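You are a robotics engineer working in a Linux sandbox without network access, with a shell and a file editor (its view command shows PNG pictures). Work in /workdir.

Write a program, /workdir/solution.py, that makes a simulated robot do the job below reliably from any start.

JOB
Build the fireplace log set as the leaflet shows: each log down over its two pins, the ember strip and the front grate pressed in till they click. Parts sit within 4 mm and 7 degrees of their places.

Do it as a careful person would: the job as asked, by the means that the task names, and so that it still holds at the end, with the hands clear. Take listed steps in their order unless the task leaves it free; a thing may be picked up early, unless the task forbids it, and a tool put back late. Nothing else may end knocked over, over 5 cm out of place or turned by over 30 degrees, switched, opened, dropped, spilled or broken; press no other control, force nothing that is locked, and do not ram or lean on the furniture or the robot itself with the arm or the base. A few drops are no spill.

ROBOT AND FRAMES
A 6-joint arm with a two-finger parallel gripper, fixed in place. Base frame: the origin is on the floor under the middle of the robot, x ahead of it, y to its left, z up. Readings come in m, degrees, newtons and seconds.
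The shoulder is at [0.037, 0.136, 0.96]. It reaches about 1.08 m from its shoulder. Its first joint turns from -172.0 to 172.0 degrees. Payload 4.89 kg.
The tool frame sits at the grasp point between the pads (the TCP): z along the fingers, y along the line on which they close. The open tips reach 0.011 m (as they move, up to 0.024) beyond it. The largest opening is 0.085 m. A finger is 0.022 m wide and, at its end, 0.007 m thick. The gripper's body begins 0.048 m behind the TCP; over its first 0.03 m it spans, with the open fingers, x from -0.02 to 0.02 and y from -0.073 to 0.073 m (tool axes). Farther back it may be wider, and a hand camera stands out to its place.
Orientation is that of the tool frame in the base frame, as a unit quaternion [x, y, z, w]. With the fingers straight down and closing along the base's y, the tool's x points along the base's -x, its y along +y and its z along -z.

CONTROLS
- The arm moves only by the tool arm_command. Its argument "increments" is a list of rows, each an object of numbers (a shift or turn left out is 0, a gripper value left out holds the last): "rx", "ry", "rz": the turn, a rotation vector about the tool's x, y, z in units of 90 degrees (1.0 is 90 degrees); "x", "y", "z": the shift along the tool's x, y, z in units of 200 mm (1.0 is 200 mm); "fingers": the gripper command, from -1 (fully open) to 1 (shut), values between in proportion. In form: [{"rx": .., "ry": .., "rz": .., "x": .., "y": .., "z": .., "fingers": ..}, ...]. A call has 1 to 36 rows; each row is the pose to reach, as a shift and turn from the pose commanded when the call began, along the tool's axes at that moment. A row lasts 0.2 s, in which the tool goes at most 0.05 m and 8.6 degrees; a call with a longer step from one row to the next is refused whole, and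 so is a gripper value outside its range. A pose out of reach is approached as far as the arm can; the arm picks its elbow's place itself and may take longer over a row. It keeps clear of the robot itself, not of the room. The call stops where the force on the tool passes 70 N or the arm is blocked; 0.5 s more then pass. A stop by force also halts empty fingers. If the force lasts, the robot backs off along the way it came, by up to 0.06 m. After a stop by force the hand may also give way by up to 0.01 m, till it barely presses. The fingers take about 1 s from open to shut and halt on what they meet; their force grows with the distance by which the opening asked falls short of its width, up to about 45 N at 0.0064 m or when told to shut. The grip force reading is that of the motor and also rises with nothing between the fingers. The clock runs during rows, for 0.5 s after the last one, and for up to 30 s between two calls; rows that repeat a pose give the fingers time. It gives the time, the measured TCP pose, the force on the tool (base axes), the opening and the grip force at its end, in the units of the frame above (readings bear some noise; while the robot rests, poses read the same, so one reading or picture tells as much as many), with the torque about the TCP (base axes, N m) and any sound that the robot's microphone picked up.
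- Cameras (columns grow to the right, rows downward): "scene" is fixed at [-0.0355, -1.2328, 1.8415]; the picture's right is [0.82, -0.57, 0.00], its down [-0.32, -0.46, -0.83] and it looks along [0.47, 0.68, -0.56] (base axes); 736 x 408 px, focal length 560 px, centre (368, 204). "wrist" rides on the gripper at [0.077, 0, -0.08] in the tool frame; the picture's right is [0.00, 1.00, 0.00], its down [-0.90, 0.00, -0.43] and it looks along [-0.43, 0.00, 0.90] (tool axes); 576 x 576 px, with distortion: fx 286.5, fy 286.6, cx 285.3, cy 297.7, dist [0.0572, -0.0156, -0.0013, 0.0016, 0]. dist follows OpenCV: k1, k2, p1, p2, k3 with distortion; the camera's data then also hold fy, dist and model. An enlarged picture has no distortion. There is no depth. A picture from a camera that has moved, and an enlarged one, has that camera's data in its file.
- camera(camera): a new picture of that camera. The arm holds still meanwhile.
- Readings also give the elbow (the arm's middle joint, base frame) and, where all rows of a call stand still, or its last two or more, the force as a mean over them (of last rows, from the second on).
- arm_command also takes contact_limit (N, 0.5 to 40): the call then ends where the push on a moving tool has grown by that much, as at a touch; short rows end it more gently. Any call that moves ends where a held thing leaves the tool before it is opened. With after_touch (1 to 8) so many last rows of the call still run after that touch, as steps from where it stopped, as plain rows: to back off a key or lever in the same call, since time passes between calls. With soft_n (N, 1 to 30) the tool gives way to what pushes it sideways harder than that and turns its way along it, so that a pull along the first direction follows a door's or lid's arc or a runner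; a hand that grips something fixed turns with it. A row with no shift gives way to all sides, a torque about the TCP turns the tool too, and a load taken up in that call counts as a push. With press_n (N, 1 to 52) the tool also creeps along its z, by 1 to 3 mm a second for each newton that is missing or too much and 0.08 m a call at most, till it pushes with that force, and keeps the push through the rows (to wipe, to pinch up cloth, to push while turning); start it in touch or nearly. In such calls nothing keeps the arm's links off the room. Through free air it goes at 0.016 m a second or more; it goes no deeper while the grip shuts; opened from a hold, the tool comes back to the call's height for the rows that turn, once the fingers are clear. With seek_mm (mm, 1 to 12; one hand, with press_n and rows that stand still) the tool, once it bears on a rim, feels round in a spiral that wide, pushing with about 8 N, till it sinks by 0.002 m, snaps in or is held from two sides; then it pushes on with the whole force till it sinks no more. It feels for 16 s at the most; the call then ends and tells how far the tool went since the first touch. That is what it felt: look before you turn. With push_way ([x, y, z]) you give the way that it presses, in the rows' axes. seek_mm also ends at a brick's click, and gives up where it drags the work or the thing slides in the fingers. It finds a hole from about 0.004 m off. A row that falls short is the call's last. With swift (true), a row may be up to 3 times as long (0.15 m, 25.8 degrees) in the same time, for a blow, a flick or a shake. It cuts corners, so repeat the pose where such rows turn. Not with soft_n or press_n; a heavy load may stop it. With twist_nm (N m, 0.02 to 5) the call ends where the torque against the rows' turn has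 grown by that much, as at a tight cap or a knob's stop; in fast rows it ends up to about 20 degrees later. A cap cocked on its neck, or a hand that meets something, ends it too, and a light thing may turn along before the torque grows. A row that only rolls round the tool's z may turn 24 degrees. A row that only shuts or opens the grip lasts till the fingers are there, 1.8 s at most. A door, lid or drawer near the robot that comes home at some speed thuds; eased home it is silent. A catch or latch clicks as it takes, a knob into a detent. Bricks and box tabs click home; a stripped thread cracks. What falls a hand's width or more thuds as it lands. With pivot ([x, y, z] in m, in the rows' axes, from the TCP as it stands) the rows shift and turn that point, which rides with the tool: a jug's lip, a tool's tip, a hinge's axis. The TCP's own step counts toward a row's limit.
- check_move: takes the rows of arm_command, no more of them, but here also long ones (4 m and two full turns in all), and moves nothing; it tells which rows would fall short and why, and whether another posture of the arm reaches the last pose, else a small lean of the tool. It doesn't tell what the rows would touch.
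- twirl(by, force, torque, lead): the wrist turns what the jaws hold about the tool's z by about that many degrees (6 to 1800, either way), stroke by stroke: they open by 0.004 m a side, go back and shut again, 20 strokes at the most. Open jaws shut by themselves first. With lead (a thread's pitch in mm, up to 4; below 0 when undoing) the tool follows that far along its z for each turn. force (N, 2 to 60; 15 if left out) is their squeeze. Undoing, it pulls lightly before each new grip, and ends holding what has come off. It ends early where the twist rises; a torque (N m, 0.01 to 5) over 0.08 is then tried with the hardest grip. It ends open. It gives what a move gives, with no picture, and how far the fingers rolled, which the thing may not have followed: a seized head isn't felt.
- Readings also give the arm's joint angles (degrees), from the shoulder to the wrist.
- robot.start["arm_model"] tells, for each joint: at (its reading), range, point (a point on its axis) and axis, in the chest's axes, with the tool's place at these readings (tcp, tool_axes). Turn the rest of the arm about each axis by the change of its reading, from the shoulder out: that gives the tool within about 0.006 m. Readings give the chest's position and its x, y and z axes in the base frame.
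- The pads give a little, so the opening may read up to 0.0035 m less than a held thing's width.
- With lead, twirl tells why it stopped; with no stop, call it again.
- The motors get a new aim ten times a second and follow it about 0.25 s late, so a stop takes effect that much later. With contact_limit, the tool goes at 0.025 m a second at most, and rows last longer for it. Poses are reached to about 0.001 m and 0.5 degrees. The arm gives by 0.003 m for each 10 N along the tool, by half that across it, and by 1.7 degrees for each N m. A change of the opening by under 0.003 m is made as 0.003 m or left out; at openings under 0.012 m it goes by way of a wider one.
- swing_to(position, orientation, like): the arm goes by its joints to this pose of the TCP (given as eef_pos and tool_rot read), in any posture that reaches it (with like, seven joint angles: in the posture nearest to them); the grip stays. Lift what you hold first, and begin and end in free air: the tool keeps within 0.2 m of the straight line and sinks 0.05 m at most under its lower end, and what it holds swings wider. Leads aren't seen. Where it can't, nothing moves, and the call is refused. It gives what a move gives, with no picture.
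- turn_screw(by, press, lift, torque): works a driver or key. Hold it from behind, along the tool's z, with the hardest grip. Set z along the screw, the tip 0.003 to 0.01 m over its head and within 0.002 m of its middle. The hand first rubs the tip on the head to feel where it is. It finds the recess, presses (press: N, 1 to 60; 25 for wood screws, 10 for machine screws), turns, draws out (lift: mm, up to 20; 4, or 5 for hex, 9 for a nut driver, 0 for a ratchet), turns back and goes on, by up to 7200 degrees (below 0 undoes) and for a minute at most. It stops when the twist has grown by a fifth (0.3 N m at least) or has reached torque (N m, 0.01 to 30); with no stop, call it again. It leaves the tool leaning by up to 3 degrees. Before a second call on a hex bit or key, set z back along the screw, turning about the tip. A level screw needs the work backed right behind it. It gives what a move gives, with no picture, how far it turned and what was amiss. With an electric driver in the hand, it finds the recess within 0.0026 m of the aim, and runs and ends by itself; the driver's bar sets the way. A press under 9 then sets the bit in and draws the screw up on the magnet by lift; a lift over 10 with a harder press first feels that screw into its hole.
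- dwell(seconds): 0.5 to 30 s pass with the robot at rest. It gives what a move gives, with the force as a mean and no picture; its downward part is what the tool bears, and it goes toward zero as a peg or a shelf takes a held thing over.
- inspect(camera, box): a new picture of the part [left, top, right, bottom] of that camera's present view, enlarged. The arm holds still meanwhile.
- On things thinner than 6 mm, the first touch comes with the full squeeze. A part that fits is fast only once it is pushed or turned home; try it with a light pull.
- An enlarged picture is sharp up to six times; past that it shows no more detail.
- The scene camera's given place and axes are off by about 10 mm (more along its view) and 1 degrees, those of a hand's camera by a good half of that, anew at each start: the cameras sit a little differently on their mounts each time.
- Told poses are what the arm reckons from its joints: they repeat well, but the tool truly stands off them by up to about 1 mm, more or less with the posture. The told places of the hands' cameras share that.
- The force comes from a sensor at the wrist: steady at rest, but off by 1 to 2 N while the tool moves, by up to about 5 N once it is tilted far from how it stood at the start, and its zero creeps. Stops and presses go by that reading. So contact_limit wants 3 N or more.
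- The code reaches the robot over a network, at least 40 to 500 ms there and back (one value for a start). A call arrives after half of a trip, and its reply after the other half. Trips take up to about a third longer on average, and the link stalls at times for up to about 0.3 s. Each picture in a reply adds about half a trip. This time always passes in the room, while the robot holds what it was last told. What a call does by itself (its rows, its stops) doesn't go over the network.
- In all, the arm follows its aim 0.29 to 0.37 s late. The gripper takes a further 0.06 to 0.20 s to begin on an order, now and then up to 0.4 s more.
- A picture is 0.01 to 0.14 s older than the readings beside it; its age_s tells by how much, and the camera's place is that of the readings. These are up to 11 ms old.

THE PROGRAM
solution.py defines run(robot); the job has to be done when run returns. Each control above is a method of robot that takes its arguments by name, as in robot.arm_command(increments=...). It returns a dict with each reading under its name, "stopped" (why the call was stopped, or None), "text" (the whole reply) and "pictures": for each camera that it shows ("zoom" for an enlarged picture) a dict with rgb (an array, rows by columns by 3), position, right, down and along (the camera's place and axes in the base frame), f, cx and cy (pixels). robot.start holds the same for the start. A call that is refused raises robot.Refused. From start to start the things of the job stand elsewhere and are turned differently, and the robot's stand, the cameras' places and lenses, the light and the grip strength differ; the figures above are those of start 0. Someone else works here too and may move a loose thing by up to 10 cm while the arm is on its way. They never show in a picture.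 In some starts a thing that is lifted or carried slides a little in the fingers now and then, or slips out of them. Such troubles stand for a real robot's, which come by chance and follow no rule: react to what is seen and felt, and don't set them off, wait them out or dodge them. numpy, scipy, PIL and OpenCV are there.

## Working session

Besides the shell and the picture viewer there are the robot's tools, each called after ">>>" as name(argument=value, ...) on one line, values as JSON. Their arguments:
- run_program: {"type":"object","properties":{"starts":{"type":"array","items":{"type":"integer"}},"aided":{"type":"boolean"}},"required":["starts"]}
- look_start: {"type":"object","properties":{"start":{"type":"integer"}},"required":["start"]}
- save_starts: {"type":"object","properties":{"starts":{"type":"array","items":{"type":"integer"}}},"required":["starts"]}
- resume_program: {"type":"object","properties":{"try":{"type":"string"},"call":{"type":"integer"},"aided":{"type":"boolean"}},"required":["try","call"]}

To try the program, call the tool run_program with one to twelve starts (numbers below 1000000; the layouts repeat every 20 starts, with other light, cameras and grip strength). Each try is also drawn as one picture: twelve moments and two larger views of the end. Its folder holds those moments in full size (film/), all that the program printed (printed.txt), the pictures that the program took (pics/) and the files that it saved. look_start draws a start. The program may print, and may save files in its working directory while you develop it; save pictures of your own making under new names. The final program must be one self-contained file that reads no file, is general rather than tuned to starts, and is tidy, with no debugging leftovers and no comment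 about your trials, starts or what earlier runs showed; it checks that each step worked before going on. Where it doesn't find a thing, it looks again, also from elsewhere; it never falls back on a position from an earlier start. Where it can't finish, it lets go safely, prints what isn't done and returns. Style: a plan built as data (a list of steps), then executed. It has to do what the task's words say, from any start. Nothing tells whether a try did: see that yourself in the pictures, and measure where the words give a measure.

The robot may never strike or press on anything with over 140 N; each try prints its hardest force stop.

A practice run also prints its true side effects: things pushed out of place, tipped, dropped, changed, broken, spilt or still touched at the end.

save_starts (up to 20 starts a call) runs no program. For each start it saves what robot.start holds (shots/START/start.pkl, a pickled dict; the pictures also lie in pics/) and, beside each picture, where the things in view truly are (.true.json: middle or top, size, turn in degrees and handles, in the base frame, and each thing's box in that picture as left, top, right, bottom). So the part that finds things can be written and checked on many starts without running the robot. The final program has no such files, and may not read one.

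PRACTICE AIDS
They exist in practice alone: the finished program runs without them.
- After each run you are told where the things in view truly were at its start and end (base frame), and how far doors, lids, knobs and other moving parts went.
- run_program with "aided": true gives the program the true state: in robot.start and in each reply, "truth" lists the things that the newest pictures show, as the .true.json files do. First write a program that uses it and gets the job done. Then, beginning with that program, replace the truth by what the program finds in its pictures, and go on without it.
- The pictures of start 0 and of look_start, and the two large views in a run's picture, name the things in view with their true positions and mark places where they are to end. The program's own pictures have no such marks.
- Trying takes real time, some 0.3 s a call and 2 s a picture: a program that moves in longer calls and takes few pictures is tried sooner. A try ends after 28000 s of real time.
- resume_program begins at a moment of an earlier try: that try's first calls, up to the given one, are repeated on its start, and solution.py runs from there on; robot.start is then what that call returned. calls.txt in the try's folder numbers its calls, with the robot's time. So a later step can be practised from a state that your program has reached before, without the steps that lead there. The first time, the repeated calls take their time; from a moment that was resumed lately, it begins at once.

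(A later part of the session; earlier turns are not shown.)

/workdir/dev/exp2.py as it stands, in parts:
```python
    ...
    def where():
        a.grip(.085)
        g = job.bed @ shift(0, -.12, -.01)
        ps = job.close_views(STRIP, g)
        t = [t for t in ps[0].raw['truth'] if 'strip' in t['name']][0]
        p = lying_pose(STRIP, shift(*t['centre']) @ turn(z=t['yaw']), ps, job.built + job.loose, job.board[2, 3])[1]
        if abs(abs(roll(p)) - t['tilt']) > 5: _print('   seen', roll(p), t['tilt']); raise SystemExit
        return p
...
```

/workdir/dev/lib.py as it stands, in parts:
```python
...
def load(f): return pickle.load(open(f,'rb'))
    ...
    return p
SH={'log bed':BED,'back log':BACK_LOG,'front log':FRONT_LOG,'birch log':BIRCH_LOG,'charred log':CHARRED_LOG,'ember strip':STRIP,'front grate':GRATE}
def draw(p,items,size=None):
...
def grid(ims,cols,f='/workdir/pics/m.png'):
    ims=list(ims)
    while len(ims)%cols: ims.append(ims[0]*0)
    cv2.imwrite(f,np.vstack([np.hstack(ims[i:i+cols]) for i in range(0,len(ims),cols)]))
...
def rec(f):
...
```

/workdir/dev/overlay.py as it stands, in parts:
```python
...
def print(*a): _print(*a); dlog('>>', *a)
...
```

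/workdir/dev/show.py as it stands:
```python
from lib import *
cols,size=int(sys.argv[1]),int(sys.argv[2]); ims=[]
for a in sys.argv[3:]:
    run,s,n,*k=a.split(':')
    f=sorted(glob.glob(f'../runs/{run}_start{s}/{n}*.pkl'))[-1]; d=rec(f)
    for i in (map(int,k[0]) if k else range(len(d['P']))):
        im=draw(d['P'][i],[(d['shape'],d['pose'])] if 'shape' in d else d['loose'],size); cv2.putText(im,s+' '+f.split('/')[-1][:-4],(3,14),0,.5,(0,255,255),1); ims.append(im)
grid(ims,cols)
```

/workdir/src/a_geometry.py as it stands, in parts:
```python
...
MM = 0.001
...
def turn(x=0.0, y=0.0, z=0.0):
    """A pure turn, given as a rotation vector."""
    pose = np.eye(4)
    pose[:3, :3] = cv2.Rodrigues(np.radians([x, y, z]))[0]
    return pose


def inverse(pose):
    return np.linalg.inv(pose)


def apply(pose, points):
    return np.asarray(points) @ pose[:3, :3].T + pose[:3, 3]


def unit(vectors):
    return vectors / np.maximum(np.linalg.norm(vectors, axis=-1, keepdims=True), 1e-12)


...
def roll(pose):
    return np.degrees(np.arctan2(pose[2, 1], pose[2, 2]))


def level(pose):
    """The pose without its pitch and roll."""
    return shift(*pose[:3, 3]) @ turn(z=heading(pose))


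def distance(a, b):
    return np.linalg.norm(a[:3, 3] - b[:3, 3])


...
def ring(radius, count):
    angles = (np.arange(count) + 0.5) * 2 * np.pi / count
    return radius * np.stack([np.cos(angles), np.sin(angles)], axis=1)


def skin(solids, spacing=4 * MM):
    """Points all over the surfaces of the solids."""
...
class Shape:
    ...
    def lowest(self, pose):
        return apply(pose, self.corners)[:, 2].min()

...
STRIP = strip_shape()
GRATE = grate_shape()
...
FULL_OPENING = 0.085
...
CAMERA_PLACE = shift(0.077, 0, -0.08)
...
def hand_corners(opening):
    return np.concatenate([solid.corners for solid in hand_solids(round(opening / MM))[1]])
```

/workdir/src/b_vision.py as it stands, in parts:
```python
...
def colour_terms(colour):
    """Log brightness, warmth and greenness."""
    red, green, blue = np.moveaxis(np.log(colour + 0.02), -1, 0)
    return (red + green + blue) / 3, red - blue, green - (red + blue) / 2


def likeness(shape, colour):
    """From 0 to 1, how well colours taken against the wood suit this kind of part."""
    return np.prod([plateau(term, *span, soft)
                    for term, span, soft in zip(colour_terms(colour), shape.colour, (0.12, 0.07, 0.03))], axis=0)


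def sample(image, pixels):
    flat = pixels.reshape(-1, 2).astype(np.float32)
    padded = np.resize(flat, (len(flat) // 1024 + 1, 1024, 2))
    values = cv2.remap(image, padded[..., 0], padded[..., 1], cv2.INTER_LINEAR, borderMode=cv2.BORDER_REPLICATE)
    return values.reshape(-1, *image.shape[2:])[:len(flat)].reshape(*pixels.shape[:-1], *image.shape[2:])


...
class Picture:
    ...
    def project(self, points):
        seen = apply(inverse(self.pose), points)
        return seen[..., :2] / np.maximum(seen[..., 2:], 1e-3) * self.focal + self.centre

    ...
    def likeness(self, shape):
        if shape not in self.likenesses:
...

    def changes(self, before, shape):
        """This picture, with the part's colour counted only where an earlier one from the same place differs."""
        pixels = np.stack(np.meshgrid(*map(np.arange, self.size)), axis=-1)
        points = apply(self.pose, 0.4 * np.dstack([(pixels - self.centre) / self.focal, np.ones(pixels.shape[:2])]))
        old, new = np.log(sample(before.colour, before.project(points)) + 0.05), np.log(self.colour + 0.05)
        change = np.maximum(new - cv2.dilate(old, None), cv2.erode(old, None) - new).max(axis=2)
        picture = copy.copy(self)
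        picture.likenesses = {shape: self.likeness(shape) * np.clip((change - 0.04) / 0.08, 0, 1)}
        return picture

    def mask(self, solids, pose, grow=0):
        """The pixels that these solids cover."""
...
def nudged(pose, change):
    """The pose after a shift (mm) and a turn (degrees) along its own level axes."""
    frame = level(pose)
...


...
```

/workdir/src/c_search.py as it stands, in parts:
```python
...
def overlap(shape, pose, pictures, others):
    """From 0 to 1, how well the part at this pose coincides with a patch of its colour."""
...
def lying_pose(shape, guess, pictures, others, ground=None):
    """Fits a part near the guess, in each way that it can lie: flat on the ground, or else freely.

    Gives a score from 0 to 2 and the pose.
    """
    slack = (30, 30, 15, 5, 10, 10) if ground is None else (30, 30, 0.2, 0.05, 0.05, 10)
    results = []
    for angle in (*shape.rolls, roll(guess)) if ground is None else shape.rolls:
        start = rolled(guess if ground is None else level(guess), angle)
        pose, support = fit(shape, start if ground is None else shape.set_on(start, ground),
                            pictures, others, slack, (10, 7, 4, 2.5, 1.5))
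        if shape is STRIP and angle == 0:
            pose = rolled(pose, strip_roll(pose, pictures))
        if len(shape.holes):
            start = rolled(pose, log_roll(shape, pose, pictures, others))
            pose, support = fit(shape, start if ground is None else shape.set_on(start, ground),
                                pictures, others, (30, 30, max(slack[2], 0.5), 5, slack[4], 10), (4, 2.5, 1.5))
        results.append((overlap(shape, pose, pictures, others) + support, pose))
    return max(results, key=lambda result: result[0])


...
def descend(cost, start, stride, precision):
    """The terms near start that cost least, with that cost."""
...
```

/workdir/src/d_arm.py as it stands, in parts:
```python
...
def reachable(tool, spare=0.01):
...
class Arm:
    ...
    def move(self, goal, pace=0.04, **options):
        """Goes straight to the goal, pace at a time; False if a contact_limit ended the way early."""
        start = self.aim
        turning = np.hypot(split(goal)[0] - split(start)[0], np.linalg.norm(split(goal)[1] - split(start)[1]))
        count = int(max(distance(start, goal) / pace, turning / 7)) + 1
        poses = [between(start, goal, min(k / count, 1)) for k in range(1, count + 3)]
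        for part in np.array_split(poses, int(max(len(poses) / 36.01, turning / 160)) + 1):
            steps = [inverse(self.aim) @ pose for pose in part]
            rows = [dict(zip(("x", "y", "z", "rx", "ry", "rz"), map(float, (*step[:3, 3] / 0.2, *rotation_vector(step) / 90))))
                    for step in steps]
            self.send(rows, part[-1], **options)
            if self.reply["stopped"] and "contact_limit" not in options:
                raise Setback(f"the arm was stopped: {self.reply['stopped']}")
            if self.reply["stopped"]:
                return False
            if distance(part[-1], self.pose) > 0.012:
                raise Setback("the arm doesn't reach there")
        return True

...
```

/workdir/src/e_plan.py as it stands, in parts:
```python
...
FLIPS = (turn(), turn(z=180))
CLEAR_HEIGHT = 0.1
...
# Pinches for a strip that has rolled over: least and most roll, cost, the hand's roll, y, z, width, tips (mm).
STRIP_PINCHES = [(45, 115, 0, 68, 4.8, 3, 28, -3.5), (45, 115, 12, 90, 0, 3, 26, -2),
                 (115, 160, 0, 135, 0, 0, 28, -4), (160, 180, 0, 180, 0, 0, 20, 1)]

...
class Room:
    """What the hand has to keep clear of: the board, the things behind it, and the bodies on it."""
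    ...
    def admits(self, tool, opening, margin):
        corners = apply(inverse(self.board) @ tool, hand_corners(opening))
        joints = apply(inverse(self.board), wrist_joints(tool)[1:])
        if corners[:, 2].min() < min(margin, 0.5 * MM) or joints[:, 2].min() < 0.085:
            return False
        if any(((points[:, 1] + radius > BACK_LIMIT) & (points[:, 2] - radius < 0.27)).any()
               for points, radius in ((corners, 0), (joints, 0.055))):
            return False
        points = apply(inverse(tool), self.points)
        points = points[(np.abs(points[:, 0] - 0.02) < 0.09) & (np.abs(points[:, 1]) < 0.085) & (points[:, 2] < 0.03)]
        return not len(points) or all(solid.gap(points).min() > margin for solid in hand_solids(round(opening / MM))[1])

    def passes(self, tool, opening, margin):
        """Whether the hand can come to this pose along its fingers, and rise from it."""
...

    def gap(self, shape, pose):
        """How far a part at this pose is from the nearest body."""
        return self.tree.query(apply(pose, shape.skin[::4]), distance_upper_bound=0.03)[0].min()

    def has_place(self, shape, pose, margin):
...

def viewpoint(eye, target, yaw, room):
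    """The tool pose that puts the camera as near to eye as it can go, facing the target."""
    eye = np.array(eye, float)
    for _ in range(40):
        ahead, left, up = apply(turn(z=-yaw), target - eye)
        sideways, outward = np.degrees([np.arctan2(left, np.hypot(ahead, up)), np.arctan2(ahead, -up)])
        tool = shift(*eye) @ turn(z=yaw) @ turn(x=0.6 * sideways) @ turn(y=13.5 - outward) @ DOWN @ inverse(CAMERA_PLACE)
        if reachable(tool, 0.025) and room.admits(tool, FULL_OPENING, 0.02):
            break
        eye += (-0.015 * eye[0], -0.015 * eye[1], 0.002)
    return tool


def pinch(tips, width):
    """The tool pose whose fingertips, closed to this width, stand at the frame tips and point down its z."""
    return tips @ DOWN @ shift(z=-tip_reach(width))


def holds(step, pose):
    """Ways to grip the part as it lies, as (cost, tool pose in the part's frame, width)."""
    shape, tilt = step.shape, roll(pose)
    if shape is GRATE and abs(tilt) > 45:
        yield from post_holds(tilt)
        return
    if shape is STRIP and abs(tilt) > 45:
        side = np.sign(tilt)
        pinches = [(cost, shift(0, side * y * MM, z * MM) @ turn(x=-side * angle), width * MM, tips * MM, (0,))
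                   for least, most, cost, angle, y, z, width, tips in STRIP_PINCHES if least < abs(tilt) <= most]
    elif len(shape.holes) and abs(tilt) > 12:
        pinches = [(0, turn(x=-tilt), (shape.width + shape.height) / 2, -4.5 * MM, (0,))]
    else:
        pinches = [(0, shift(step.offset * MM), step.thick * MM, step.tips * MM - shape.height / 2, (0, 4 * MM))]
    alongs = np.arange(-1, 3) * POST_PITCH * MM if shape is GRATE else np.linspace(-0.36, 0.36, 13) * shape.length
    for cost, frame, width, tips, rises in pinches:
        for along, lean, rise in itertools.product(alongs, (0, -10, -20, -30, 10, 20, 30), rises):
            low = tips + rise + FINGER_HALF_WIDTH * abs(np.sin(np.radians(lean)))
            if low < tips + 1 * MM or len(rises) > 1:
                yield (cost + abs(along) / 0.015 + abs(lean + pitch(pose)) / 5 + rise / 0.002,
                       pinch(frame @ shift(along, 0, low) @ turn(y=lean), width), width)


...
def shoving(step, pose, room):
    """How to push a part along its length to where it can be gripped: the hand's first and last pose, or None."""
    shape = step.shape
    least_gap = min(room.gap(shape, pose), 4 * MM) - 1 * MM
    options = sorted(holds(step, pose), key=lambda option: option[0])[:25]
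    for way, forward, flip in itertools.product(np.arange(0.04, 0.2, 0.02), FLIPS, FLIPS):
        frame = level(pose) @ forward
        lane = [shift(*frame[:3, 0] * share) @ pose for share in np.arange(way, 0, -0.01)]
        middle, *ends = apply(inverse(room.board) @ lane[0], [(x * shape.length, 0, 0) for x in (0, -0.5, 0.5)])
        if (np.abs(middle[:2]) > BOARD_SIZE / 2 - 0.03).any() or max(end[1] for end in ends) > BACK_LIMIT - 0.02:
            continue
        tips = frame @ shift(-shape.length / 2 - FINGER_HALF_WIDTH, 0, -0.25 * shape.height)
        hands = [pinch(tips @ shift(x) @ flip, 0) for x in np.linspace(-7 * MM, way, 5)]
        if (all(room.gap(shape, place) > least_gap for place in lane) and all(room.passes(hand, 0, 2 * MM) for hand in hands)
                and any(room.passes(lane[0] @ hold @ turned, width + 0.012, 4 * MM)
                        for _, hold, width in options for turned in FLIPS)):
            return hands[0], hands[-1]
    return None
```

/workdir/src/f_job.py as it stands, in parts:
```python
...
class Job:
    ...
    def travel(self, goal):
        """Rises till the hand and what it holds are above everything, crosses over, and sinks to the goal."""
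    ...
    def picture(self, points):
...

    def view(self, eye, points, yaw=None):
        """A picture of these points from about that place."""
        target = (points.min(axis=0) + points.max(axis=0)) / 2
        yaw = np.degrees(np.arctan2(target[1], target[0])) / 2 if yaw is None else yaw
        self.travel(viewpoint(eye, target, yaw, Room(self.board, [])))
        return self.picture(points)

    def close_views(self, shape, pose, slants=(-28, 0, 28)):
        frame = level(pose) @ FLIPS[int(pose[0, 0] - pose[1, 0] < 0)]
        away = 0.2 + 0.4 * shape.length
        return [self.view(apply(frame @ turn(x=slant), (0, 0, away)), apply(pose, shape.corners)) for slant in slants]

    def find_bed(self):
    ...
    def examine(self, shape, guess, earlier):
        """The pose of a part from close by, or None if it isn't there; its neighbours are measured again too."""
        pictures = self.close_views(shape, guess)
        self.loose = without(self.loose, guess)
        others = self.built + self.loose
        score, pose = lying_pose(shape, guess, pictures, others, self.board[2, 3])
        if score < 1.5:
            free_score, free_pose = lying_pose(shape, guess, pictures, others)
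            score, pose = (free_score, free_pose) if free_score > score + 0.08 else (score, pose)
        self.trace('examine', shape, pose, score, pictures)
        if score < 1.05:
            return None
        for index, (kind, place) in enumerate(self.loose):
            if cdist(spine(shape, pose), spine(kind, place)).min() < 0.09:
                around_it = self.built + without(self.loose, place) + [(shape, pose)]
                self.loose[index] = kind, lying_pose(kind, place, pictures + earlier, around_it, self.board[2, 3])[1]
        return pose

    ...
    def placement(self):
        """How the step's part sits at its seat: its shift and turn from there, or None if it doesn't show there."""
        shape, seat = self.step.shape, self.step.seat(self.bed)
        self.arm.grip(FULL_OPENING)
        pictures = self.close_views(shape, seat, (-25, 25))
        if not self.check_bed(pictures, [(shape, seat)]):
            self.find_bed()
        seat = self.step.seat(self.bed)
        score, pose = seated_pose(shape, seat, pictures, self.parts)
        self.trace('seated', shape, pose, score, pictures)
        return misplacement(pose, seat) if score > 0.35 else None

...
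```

```bash
cd /workdir; cp -r src src_ctx4; python3 - <<'E'
import re
def sub(f,a,b,n=1):
    s=open(f).read(); assert s.count(a)==n,(f,a,s.count(a)); open(f,'w').write(s.replace(a,b))
c,d,e,f,b='src/c_search.py','src/d_arm.py','src/e_plan.py','src/f_job.py','src/b_vision.py'
sub(c,"if shape is STRIP and angle == 0:","if shape is STRIP and (angle == 0 or ground is None):")
sub(c,"""    results = []
    for start in (rolled(guess, angle) for angle in (shape.rolls if shape is GRATE else [0])):
        misfit, change = descend(lambda terms: -overlap(shape, nudged(start, terms), pictures, []), np.zeros(6), 12, 0.7)
        results.append((misfit, nudged(start, change)))
    misfit, pose = min(results, key=lambda result: result[0])
    return pose if misfit < -0.25 else None
""","""
    def misfit(pose):
        rise = shape.lowest(pose) - board[2, 3]
        return 0.5 * max(rise, 0) + 20 * max(-0.01 - rise, 0) - overlap(shape, pose, pictures, [])

    starts = [rolled(guess, angle) for angle in (shape.rolls if shape is GRATE else [0])]
    pose = min((nudged(start, descend(lambda terms: misfit(nudged(start, terms)), np.zeros(6), 12, 0.7)[1])
                for start in starts), key=misfit)
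    return pose if misfit(pose) < -0.22 else None
""")
sub(b,'''    def changes(self, before, shape):
        """This picture, with the part's colour counted only where an earlier one from the same place differs."""
''','''    def changes(self, before, shape, pose):
        """This picture, with the part's colour counted only where it lay or where an earlier picture differs."""
''')
sub(b,"""        picture.likenesses = {shape: self.likeness(shape) * np.clip((change - 0.04) / 0.08, 0, 1)}
""","""        changed = np.maximum(np.clip((change - 0.04) / 0.08, 0, 1), self.mask(shape.bulk, pose))
        picture.likenesses = {shape: self.likeness(shape) * changed}
""")
sub(d,"""            if distance(part[-1], self.pose) > 0.012:""","""            if "out of reach" in self.reply["text"] and distance(part[-1], self.pose) > 0.012:""")
sub(e,"""STRIP_PINCHES = [(45, 115, 0, 68, 4.8, 3, 28, -3.5), (45, 115, 12, 90, 0, 3, 26, -2),
""","""STRIP_PINCHES = [(20, 70, 0, 45, 0, 0, 28, -2.5), (70, 115, 0, 68, 4.8, 3, 28, -3.5), (70, 115, 12, 90, 0, 3, 26, -2),
""")
sub(e,"if shape is STRIP and abs(tilt) > 45:","if shape is STRIP and abs(tilt) > 20:")
sub(e,"""        points = apply(inverse(tool), self.points)
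""","""        points = apply(inverse(tool), self.points[self.points[:, 2] > self.board[2, 3] + corners[:, 2].min() - 0.5 * MM])
""")
sub(e,"""        if reachable(tool, 0.025) and room.admits(tool, FULL_OPENING, 0.02):
            break
        eye += (-0.015 * eye[0], -0.015 * eye[1], 0.002)
""","""        too_low = room.board[2, 3] + CLEAR_HEIGHT - apply(tool, hand_corners(FULL_OPENING))[:, 2].min()
        if too_low < 0 and reachable(tool, 0.025) and room.admits(tool, FULL_OPENING, 0.02):
            break
        eye += (0, 0, too_low + 2 * MM) if too_low > 0 else (-0.015 * eye[0], -0.015 * eye[1], 0.002)
""")
sub(e,'''def viewpoint(eye, target, yaw, room):
    """The tool pose that puts the camera as near to eye as it can go, facing the target."""
    eye = np.array(eye, float)
''','''def viewpoint(eye, points, board, yaw=None):
    """The tool pose that puts the camera as near to eye as it can go, facing the points."""
    eye, target, room = np.array(eye, float), (points.min(axis=0) + points.max(axis=0)) / 2, Room(board, [])
    yaw = np.degrees(np.arctan2(target[1], target[0])) / 2 if yaw is None else yaw
''')
sub(e,"too_low = room.board[2, 3] +","too_low = board[2, 3] +")
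sub(e,'''def pinch(tips, width):''','''def close_viewpoints(shape, pose, board, slants, count):
    """Tool poses for looking at a part from the first few of these slants that can be told apart."""
    frame, tools = level(pose) @ FLIPS[int(pose[0, 0] - pose[1, 0] < 0)], {}
    for slant in slants:
        eye = apply(frame @ turn(x=slant), (0, 0, 0.2 + 0.4 * shape.length))
        tool = viewpoint(eye, apply(pose, shape.corners), board)
        _, y, z = (inverse(frame) @ tool @ CAMERA_PLACE)[:3, 3]
        reached = np.degrees(np.arctan2(-y, z))
        if len(tools) < count and all(abs(reached - other) > 13 for other in tools):
            tools[reached] = tool
    return [tools[slant] for slant in sorted(tools)]


def pinch(tips, width):''')
sub(e,'''    def gap(self, shape, pose):
        """How far a part at this pose is from the nearest body."""
        return self.tree.query(apply(pose, shape.skin[::4]), distance_upper_bound=0.03)[0].min()
''','''    def gap(self, shape, pose, girth=1.0):
        """How far a part at this pose, taken at that share of its girth, is from the nearest body."""
        return self.tree.query(apply(pose, shape.skin[::4] * (1, girth, girth)), distance_upper_bound=0.03)[0].min()
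''')
sub(e,"least_gap = min(room.gap(shape, pose), 4 * MM) - 1 * MM","least_gap = min(room.gap(shape, pose, 0.75) / 2, 4 * MM)")
sub(e,"all(room.gap(shape, place) > least_gap for place in lane) and all(room.passes(hand, 0, 2 * MM) for hand in hands)","all(room.gap(shape, place, 0.75) > least_gap for place in lane)\n                and all(room.passes(hand, 0, 2 * MM) for hand in hands)")
sub(f,'''    def view(self, eye, points, yaw=None):
        """A picture of these points from about that place."""
        target = (points.min(axis=0) + points.max(axis=0)) / 2
        yaw = np.degrees(np.arctan2(target[1], target[0])) / 2 if yaw is None else yaw
        self.travel(viewpoint(eye, target, yaw, Room(self.board, [])))
        return self.picture(points)

    def close_views(self, shape, pose, slants=(-28, 0, 28)):
        frame = level(pose) @ FLIPS[int(pose[0, 0] - pose[1, 0] < 0)]
        away = 0.2 + 0.4 * shape.length
        return [self.view(apply(frame @ turn(x=slant), (0, 0, away)), apply(pose, shape.corners)) for slant in slants]
''','''    def view(self, eye, points, yaw):
        """A picture of these points from about that place."""
        self.travel(viewpoint(eye, points, self.board, yaw))
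        return self.picture(points)

    def close_views(self, shape, pose, slants=(0, -28, 28, -50, 50), count=3):
        pictures = []
        for tool in close_viewpoints(shape, pose, self.board, slants, count):
            self.travel(tool)
            pictures.append(self.picture(apply(pose, shape.corners)))
        return pictures
''')
sub(f,"self.close_views(shape, seat, (-25, 25))","self.close_views(shape, seat, (-25, 25, -45, 45), 2)")
sub(f,"        if score < 1.5:\n","        if score < 1.5 or distance(pose, guess) > 6 * MM:\n")
E
grep -n "before" src/f_job.py
```

```text
43:        self.step = self.before = self.hold = self.imprint = self.origin = None
141:        if self.before is None:
142:            self.before = pictures
144:            pose = find_stray(shape, [now.changes(then, shape) for now, then in zip(pictures, self.before)], self.board)
273:            left, before = self.arm.pose[2, 3] - goal[2, 3], left
275:            if before - left < 0.8 * MM or left < 2.5 * MM or self.clicked:
308:            along, before = (self.arm.pose - flush)[:3, 3] @ corner[:3, 0] / MM, along
309:            if free or along - before < 0.5:
402:        self.step, self.before = step, None
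```

```bash
cd /workdir/dev; cat > t21.py <<'E'
from lib import *
import re
rows=[]
for f in sorted(glob.glob('../runs/0[12]*_start*/*_examine.pkl')):
    d=load(f)
    if 'log' not in d['name']: continue
    tr=d['pictures'][-1]['truth']
    ts=[t for t in tr or [] if t['name']==d['name']]
    if not ts: continue
    t=min(ts,key=lambda t: np.linalg.norm(np.array(t['centre'])-d['pose'][:3,3]))
    rows.append((f,d['name'],t['tilt'],round(roll(d['pose']))))
pickle.dump(rows,open('logrows.pkl','wb'))
print(len(rows))
for r in rows:
    if r[2]>10 or abs(r[3])>10: print(r)
E
python3 t21.py
```

```text
140
('../runs/028_start110/145_examine.pkl', 'back log', 180, 90)
('../runs/028_start110/157_examine.pkl', 'back log', 180, 0)
('../runs/028_start110/240_examine.pkl', 'front log', 133, -45)
('../runs/028_start110/268_examine.pkl', 'front log', 180, -1)
('../runs/028_start110/331_examine.pkl', 'front log', 47, 16)
('../runs/028_start110/344_examine.pkl', 'front log', 47, -47)
('../runs/028_start116/179_examine.pkl', 'front log', 90, 84)
('../runs/028_start116/207_examine.pkl', 'front log', 133, 42)
('../runs/028_start116/235_examine.pkl', 'front log', 180, -3)
('../runs/028_start116/293_examine.pkl', 'front log', 47, -53)
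('../runs/028_start116/311_examine.pkl', 'front log', 47, -51)
('../runs/028_start117/267_examine.pkl', 'front log', 0, 90)
('../runs/028_start117/445_examine.pkl', 'charred log', 180, -1)
```

```bash
cd /workdir/dev; cat > t22.py <<'E'
from lib import *
rows=load('logrows.pkl')
def patch(p,shape,pose,hole):
    g=np.stack(np.meshgrid(np.linspace(-12,12,120),np.linspace(-12,12,120),[0.]),-1)[:,:,0]*MM+hole
    return (255*np.clip(sample(p.rgb,p.project(apply(pose,g)))[...,::-1],0,1)**.6).astype(np.uint8)
sel=[r for r in rows if r[2]>100 and abs(r[3])<60]
for n in ('back log','front log','birch log','charred log'):
    sel+=[r for r in rows if r[1]==n and r[2]==0 and ('028_start117' in r[0] or '028_start110' in r[0]) and abs(r[3])<10][:2]
ims=[]
for f,n,t,r in sel:
    d=rec(f)
    for p in d['P']:
        for h in d['shape'].holes:
            im=patch(p,d['shape'],d['pose'],h); cv2.putText(im,f'{n[:5]} {t}',(2,12),0,.4,(0,255,255),1); ims.append(im)
grid(ims,12)
E
python3 t22.py
```

```text
(no output)
```

View /workdir/pics/m.png

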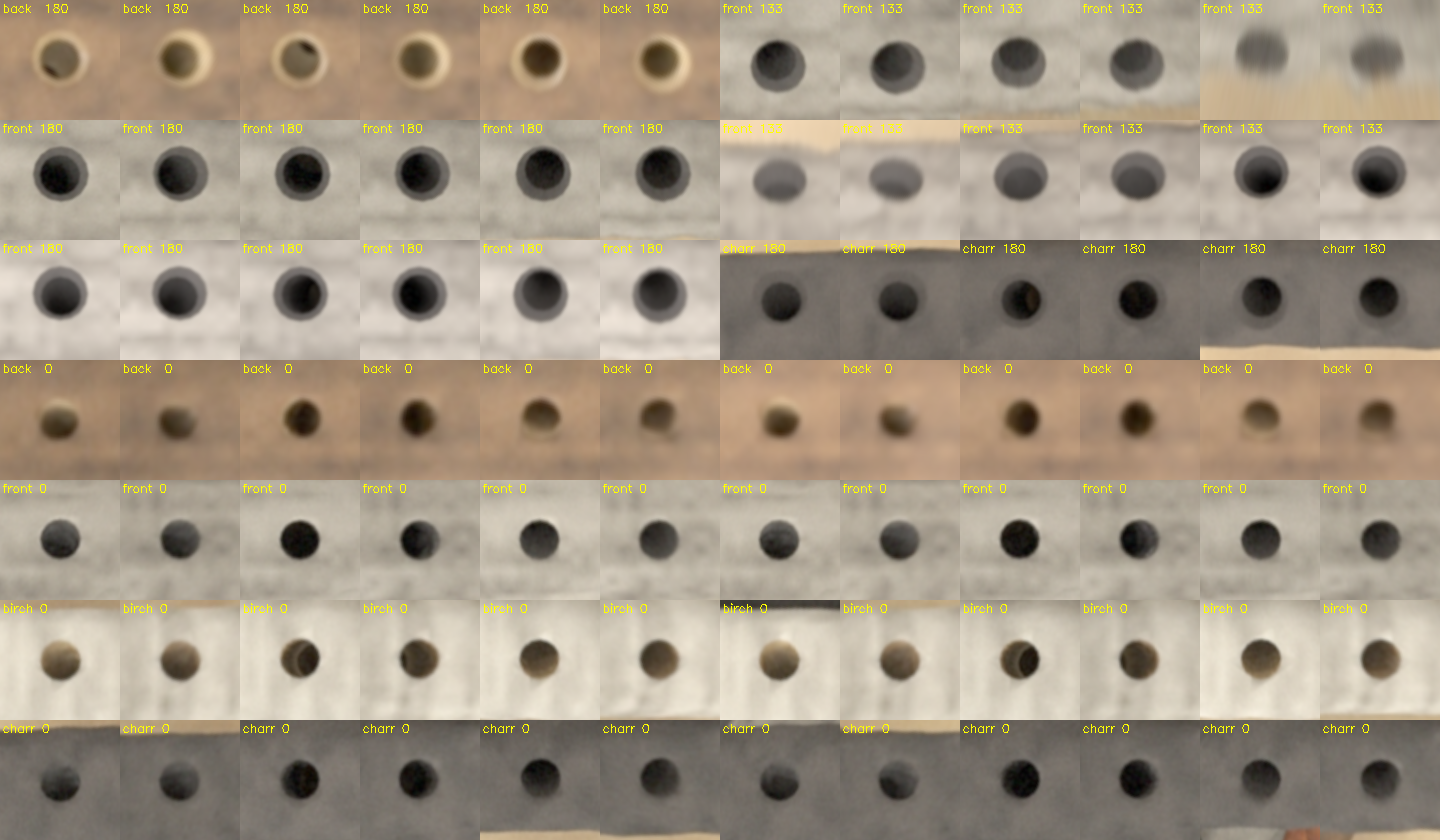

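```bash
cd /workdir/dev; cat > t23.py <<'E'
from lib import *
rows=load('logrows.pkl')
R=np.arange(2.5,8.1,.5)
def profs(shape,pose,pics):
    out=[]
    for p,hole in itertools.product(pics,shape.holes):
        if unit(p.eye-apply(pose,hole))@pose[:3,2]<0.6: continue
        offs=np.array(list(itertools.product(np.arange(-2,2.1,.25),repeat=2)))
        pts=offs[:,None,None]+R[None,:,None,None]*ring(1,24)[None,None]
        pts=np.concatenate([pts*MM,np.zeros(pts.shape[:-1]+(1,))],-1)+hole
        t=colour_terms(sample(p.colour,p.project(apply(pose,pts))))[0]  # off, R, ang
        # centre: strongest circular edge
        g=np.diff(t,axis=1); s=np.abs(np.percentile(g,[25,75],axis=2)); e=np.where(np.prod(np.percentile(g,[25,75],axis=2),axis=0)>0,s.min(0),0)
        k=np.argmax(e.max(1))
        out.append(np.median(g[k],axis=1))
    return np.array(out)
print(R[:-1]+.25)
for n in ('back log','front log','birch log','charred log'):
    sel=[r for r in rows if r[1]==n and abs(r[3])<60]
    sel=[r for r in sel if r[2]>10]+[r for r in sel if r[2]<10][::4]
    for f,n,t,r in sel:
        d=rec(f); P=profs(d['shape'],d['pose'],d['P'])
        print(n,t,r,len(P),np.round(P.mean(0)*100).astype(int) if len(P) else '')
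E
python3 t23.py
```

```text
[2.75 3.25 3.75 4.25 4.75 5.25 5.75 6.25 6.75 7.25 7.75]
back log 180 0 6 [13 37 45 29  8 -5 -9 -6 -1  0  0]
back log 0 -1 6 [30 46 30 14  4  2  1  1  0  0  0]
back log 0 0 6 [32 43 29 14  4  1  1  1  0  0 -1]
back log 0 0 6 [29 42 31 14  5  2  1  1  0  0  0]
back log 0 0 6 [40 45 28 13  3  1  0  0  0  0  0]
back log 0 0 6 [27 51 41 18  3  1  0  0  0  0 -1]
back log 0 0 6 [26 49 39 15  3  1  1  0  0  0 -1]
back log 0 0 6 [30 35 27 14  5  1  1  1  0  0  0]
front log 133 -45 2 [ 5  9  4  9 20 52 27  2 -1  0  0]
front log 180 -1 6 [20 24 67 41 12 32 28  2  0  0  0]
front log 47 16 4 [21  5  2  1  1  0 -1  0  0  0  0]
front log 47 -47 4 [ 6 20 64 41  8  2  1  0  0  0  0]
front log 133 42 4 [ 5  8 16 17 24 43 20  2  0  0  0]
front log 180 -3 6 [12 25 57 33 16 36 30  4  0  0  0]
front log 47 -53 2 [2 2 1 1 2 1 1 1 1 0 0]
front log 47 -51 2 [ 7 30 72 37 10  2  1  1  0  0  0]
front log 0 0 6 [12 40 91 46  7  1  1  1  0  0  0]
front log 0 0 6 [16 58 84 41  8  1  1  1  0  0  0]
front log 0 0 6 [13 37 90 48  7  1  1  1  0  0  0]
front log 0 -1 6 [ 17  52 111  47   6   1   0   0   0   0   0]
front log 0 0 6 [11 37 89 43  7  1  1  1  0  0  0]
front log 0 0 6 [15 53 85 41  8  1  1  1  0  0  0]
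front log 0 1 6 [12 41 92 46  7  1  1  1  0  0  0]
front log 0 0 6 [12 44 90 48  7  1  1  1  0  0  0]
front log 0 -1 6 [ 12  29 100  51   6   1   1   1   0   0   0]
front log 0 1 6 [ 9 38 93 48  5  1  0  0  0  0  0]
front log 0 0 6 [18 59 82 40  7  1  1  1  0  0  0]
birch log 0 0 6 [10 33 72 37  8  2  1  0  0  0  0]
birch log 0 0 6 [10 38 73 38  8  2  1  0  0  0 -1]
birch log 0 0 6 [10 37 73 38  8  2  1  0  0  0 -1]
birch log 0 1 6 [14 50 71 34  8  2  1  0  0  0  0]
birch log 0 0 6 [15 49 70 34  8  2  1  0  0 -1 -1]
birch log 0 1 6 [10 36 79 39  8  2  1  0  0 -1 -1]
birch log 0 0 6 [13 41 68 35  9  2  1  0  0  0  0]
birch log 0 0 6 [10 35 77 40  8  2  1  0  0  0  0]
birch log 0 1 6 [16 46 64 33  7  2  1  0  0  0  0]
charred log 180 -1 6 [ 8 25 75 41  9  6  5  1  0  0  0]
charred log 0 1 6 [22 39 48 25  8  2  1  0  0  0 -1]
charred log 0 0 6 [15 31 62 29  7  1  0  0  0  0  0]
charred log 0 0 6 [16 27 47 25  7  1  0  0  0 -1 -1]
charred log 0 0 6 [13 27 58 29  7  2  0  0  0  0 -1]
charred log 0 0 6 [14 36 47 24  7  1  0  0  0  0  0]
```

```bash
cd /workdir/dev; python3 show.py 6 320 028:110:145 028:117:267 028:110:331 028:116:293 028:116:179 028:110:240
```

```text
(no output)
```

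View /workdir/pics/m.png

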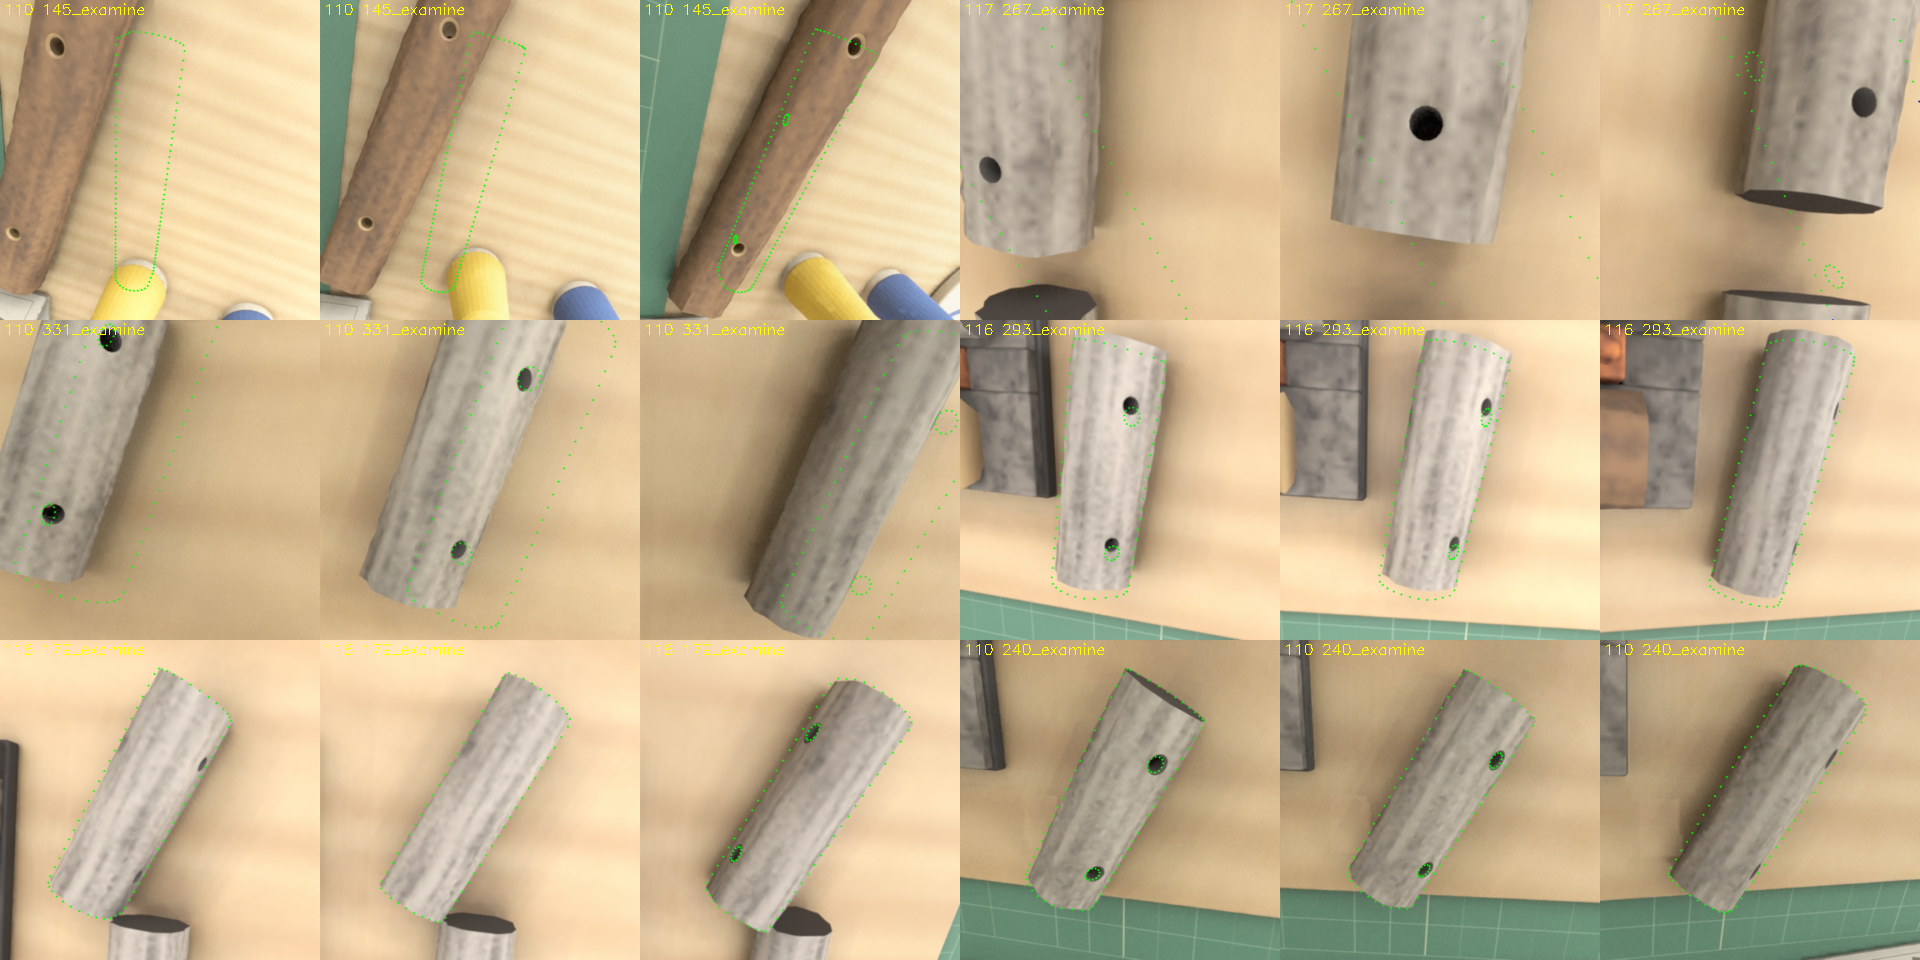

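```bash
cd /workdir/dev; cat > t24.py <<'E'
from lib import *
from multiprocessing import Pool
rows=load('logrows.pkl')
def meas(shape,pose,pics):
    offs=np.array(list(itertools.product(np.arange(-2,2.1,.5),repeat=2)))
    spots=(offs[:,None,None]+np.array([ring(5.25,24),ring(6.25,24)]))*MM
    out=[]
    for p,way,hole in itertools.product(pics,(1,-1),shape.holes):
        c=way*unit(p.eye-apply(pose,hole*(1,1,way)))@pose[:3,2]
        if c<0.3: continue
        pts=apply(pose,np.concatenate([spots,np.zeros(spots.shape[:-1]+(1,))],-1)+hole*(1,1,way))
        t=colour_terms(sample(p.colour,p.project(pts)))[0]
        out.append((way,c,np.abs(np.median(t[:,1]-t[:,0],axis=1)).max()))
    return np.array(out).reshape(-1,3)
def go(r):
    d=rec(r[0]); return r,meas(d['shape'],d['pose'],d['P'])
res=Pool(8).map(go,rows)
for n in ('back log','front log','birch log','charred log'):
    up=[np.median(m[:,2]) for r,m in res if r[1]==n and r[2]<10 and abs(r[3])<10 and len(m)]
    print(n,len(up),np.round(np.percentile(up,[0,50,90,100])*100,1))
    for r,m in res:
        if r[1]==n and r[2]>10: print('   ',r[0][8:],r[2:],[(int(w),round(c,2),round(v*100)) for w,c,v in m.tolist()])
E
python3 t24.py; nproc
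```

```text
back log 28 [4.1 5.5 6.3 6.7]
    028_start110/145_examine.pkl (180, 90) [(1, 0.47, 2), (1, 0.39, 2)]
    028_start110/157_examine.pkl (180, 0) [(1, 0.98, 18), (1, 0.86, 25), (1, 0.99, 20), (1, 0.94, 24), (1, 0.85, 17), (1, 0.85, 19)]
front log 44 [5.6 6.4 7.  7.4]
    028_start110/240_examine.pkl (133, -45) [(1, 0.78, 70), (1, 0.7, 61), (1, 0.58, 56), (1, 0.56, 56)]
    028_start110/268_examine.pkl (180, -1) [(1, 0.99, 79), (1, 0.9, 70), (1, 0.99, 80), (1, 0.96, 73), (1, 0.83, 80), (1, 0.83, 78)]
    028_start110/331_examine.pkl (47, 16) [(1, 0.55, 8), (1, 0.56, 19), (1, 0.94, 6), (1, 0.95, 5), (1, 0.88, 2), (1, 0.88, 1)]
    028_start110/344_examine.pkl (47, -47) [(1, 0.93, 5), (1, 0.92, 7), (1, 0.63, 5), (1, 0.63, 7)]
    028_start116/179_examine.pkl (90, 84) [(1, 0.5, 38), (1, 0.5, 31)]
    028_start116/207_examine.pkl (133, 42) [(1, 0.4, 31), (1, 0.39, 33), (1, 0.68, 52), (1, 0.68, 49), (1, 0.95, 61), (1, 0.95, 55)]
    028_start116/235_examine.pkl (180, -3) [(1, 0.93, 64), (1, 0.91, 62), (1, 0.99, 66), (1, 0.99, 61), (1, 0.83, 66), (1, 0.83, 65)]
    028_start116/293_examine.pkl (47, -53) [(1, 0.87, 3), (1, 0.82, 5), (1, 0.54, 4), (1, 0.52, 5)]
    028_start116/311_examine.pkl (47, -51) [(1, 0.88, 6), (1, 0.83, 6), (1, 0.57, 7), (1, 0.55, 8)]
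birch log 36 [2.4 4.8 5.3 5.5]
charred log 19 [2.9 3.7 4.9 5.2]
    028_start117/445_examine.pkl (180, -1) [(1, 0.85, 14), (1, 0.86, 17), (1, 0.98, 14), (1, 0.99, 14), (1, 0.83, 25), (1, 0.83, 17)]
2
```

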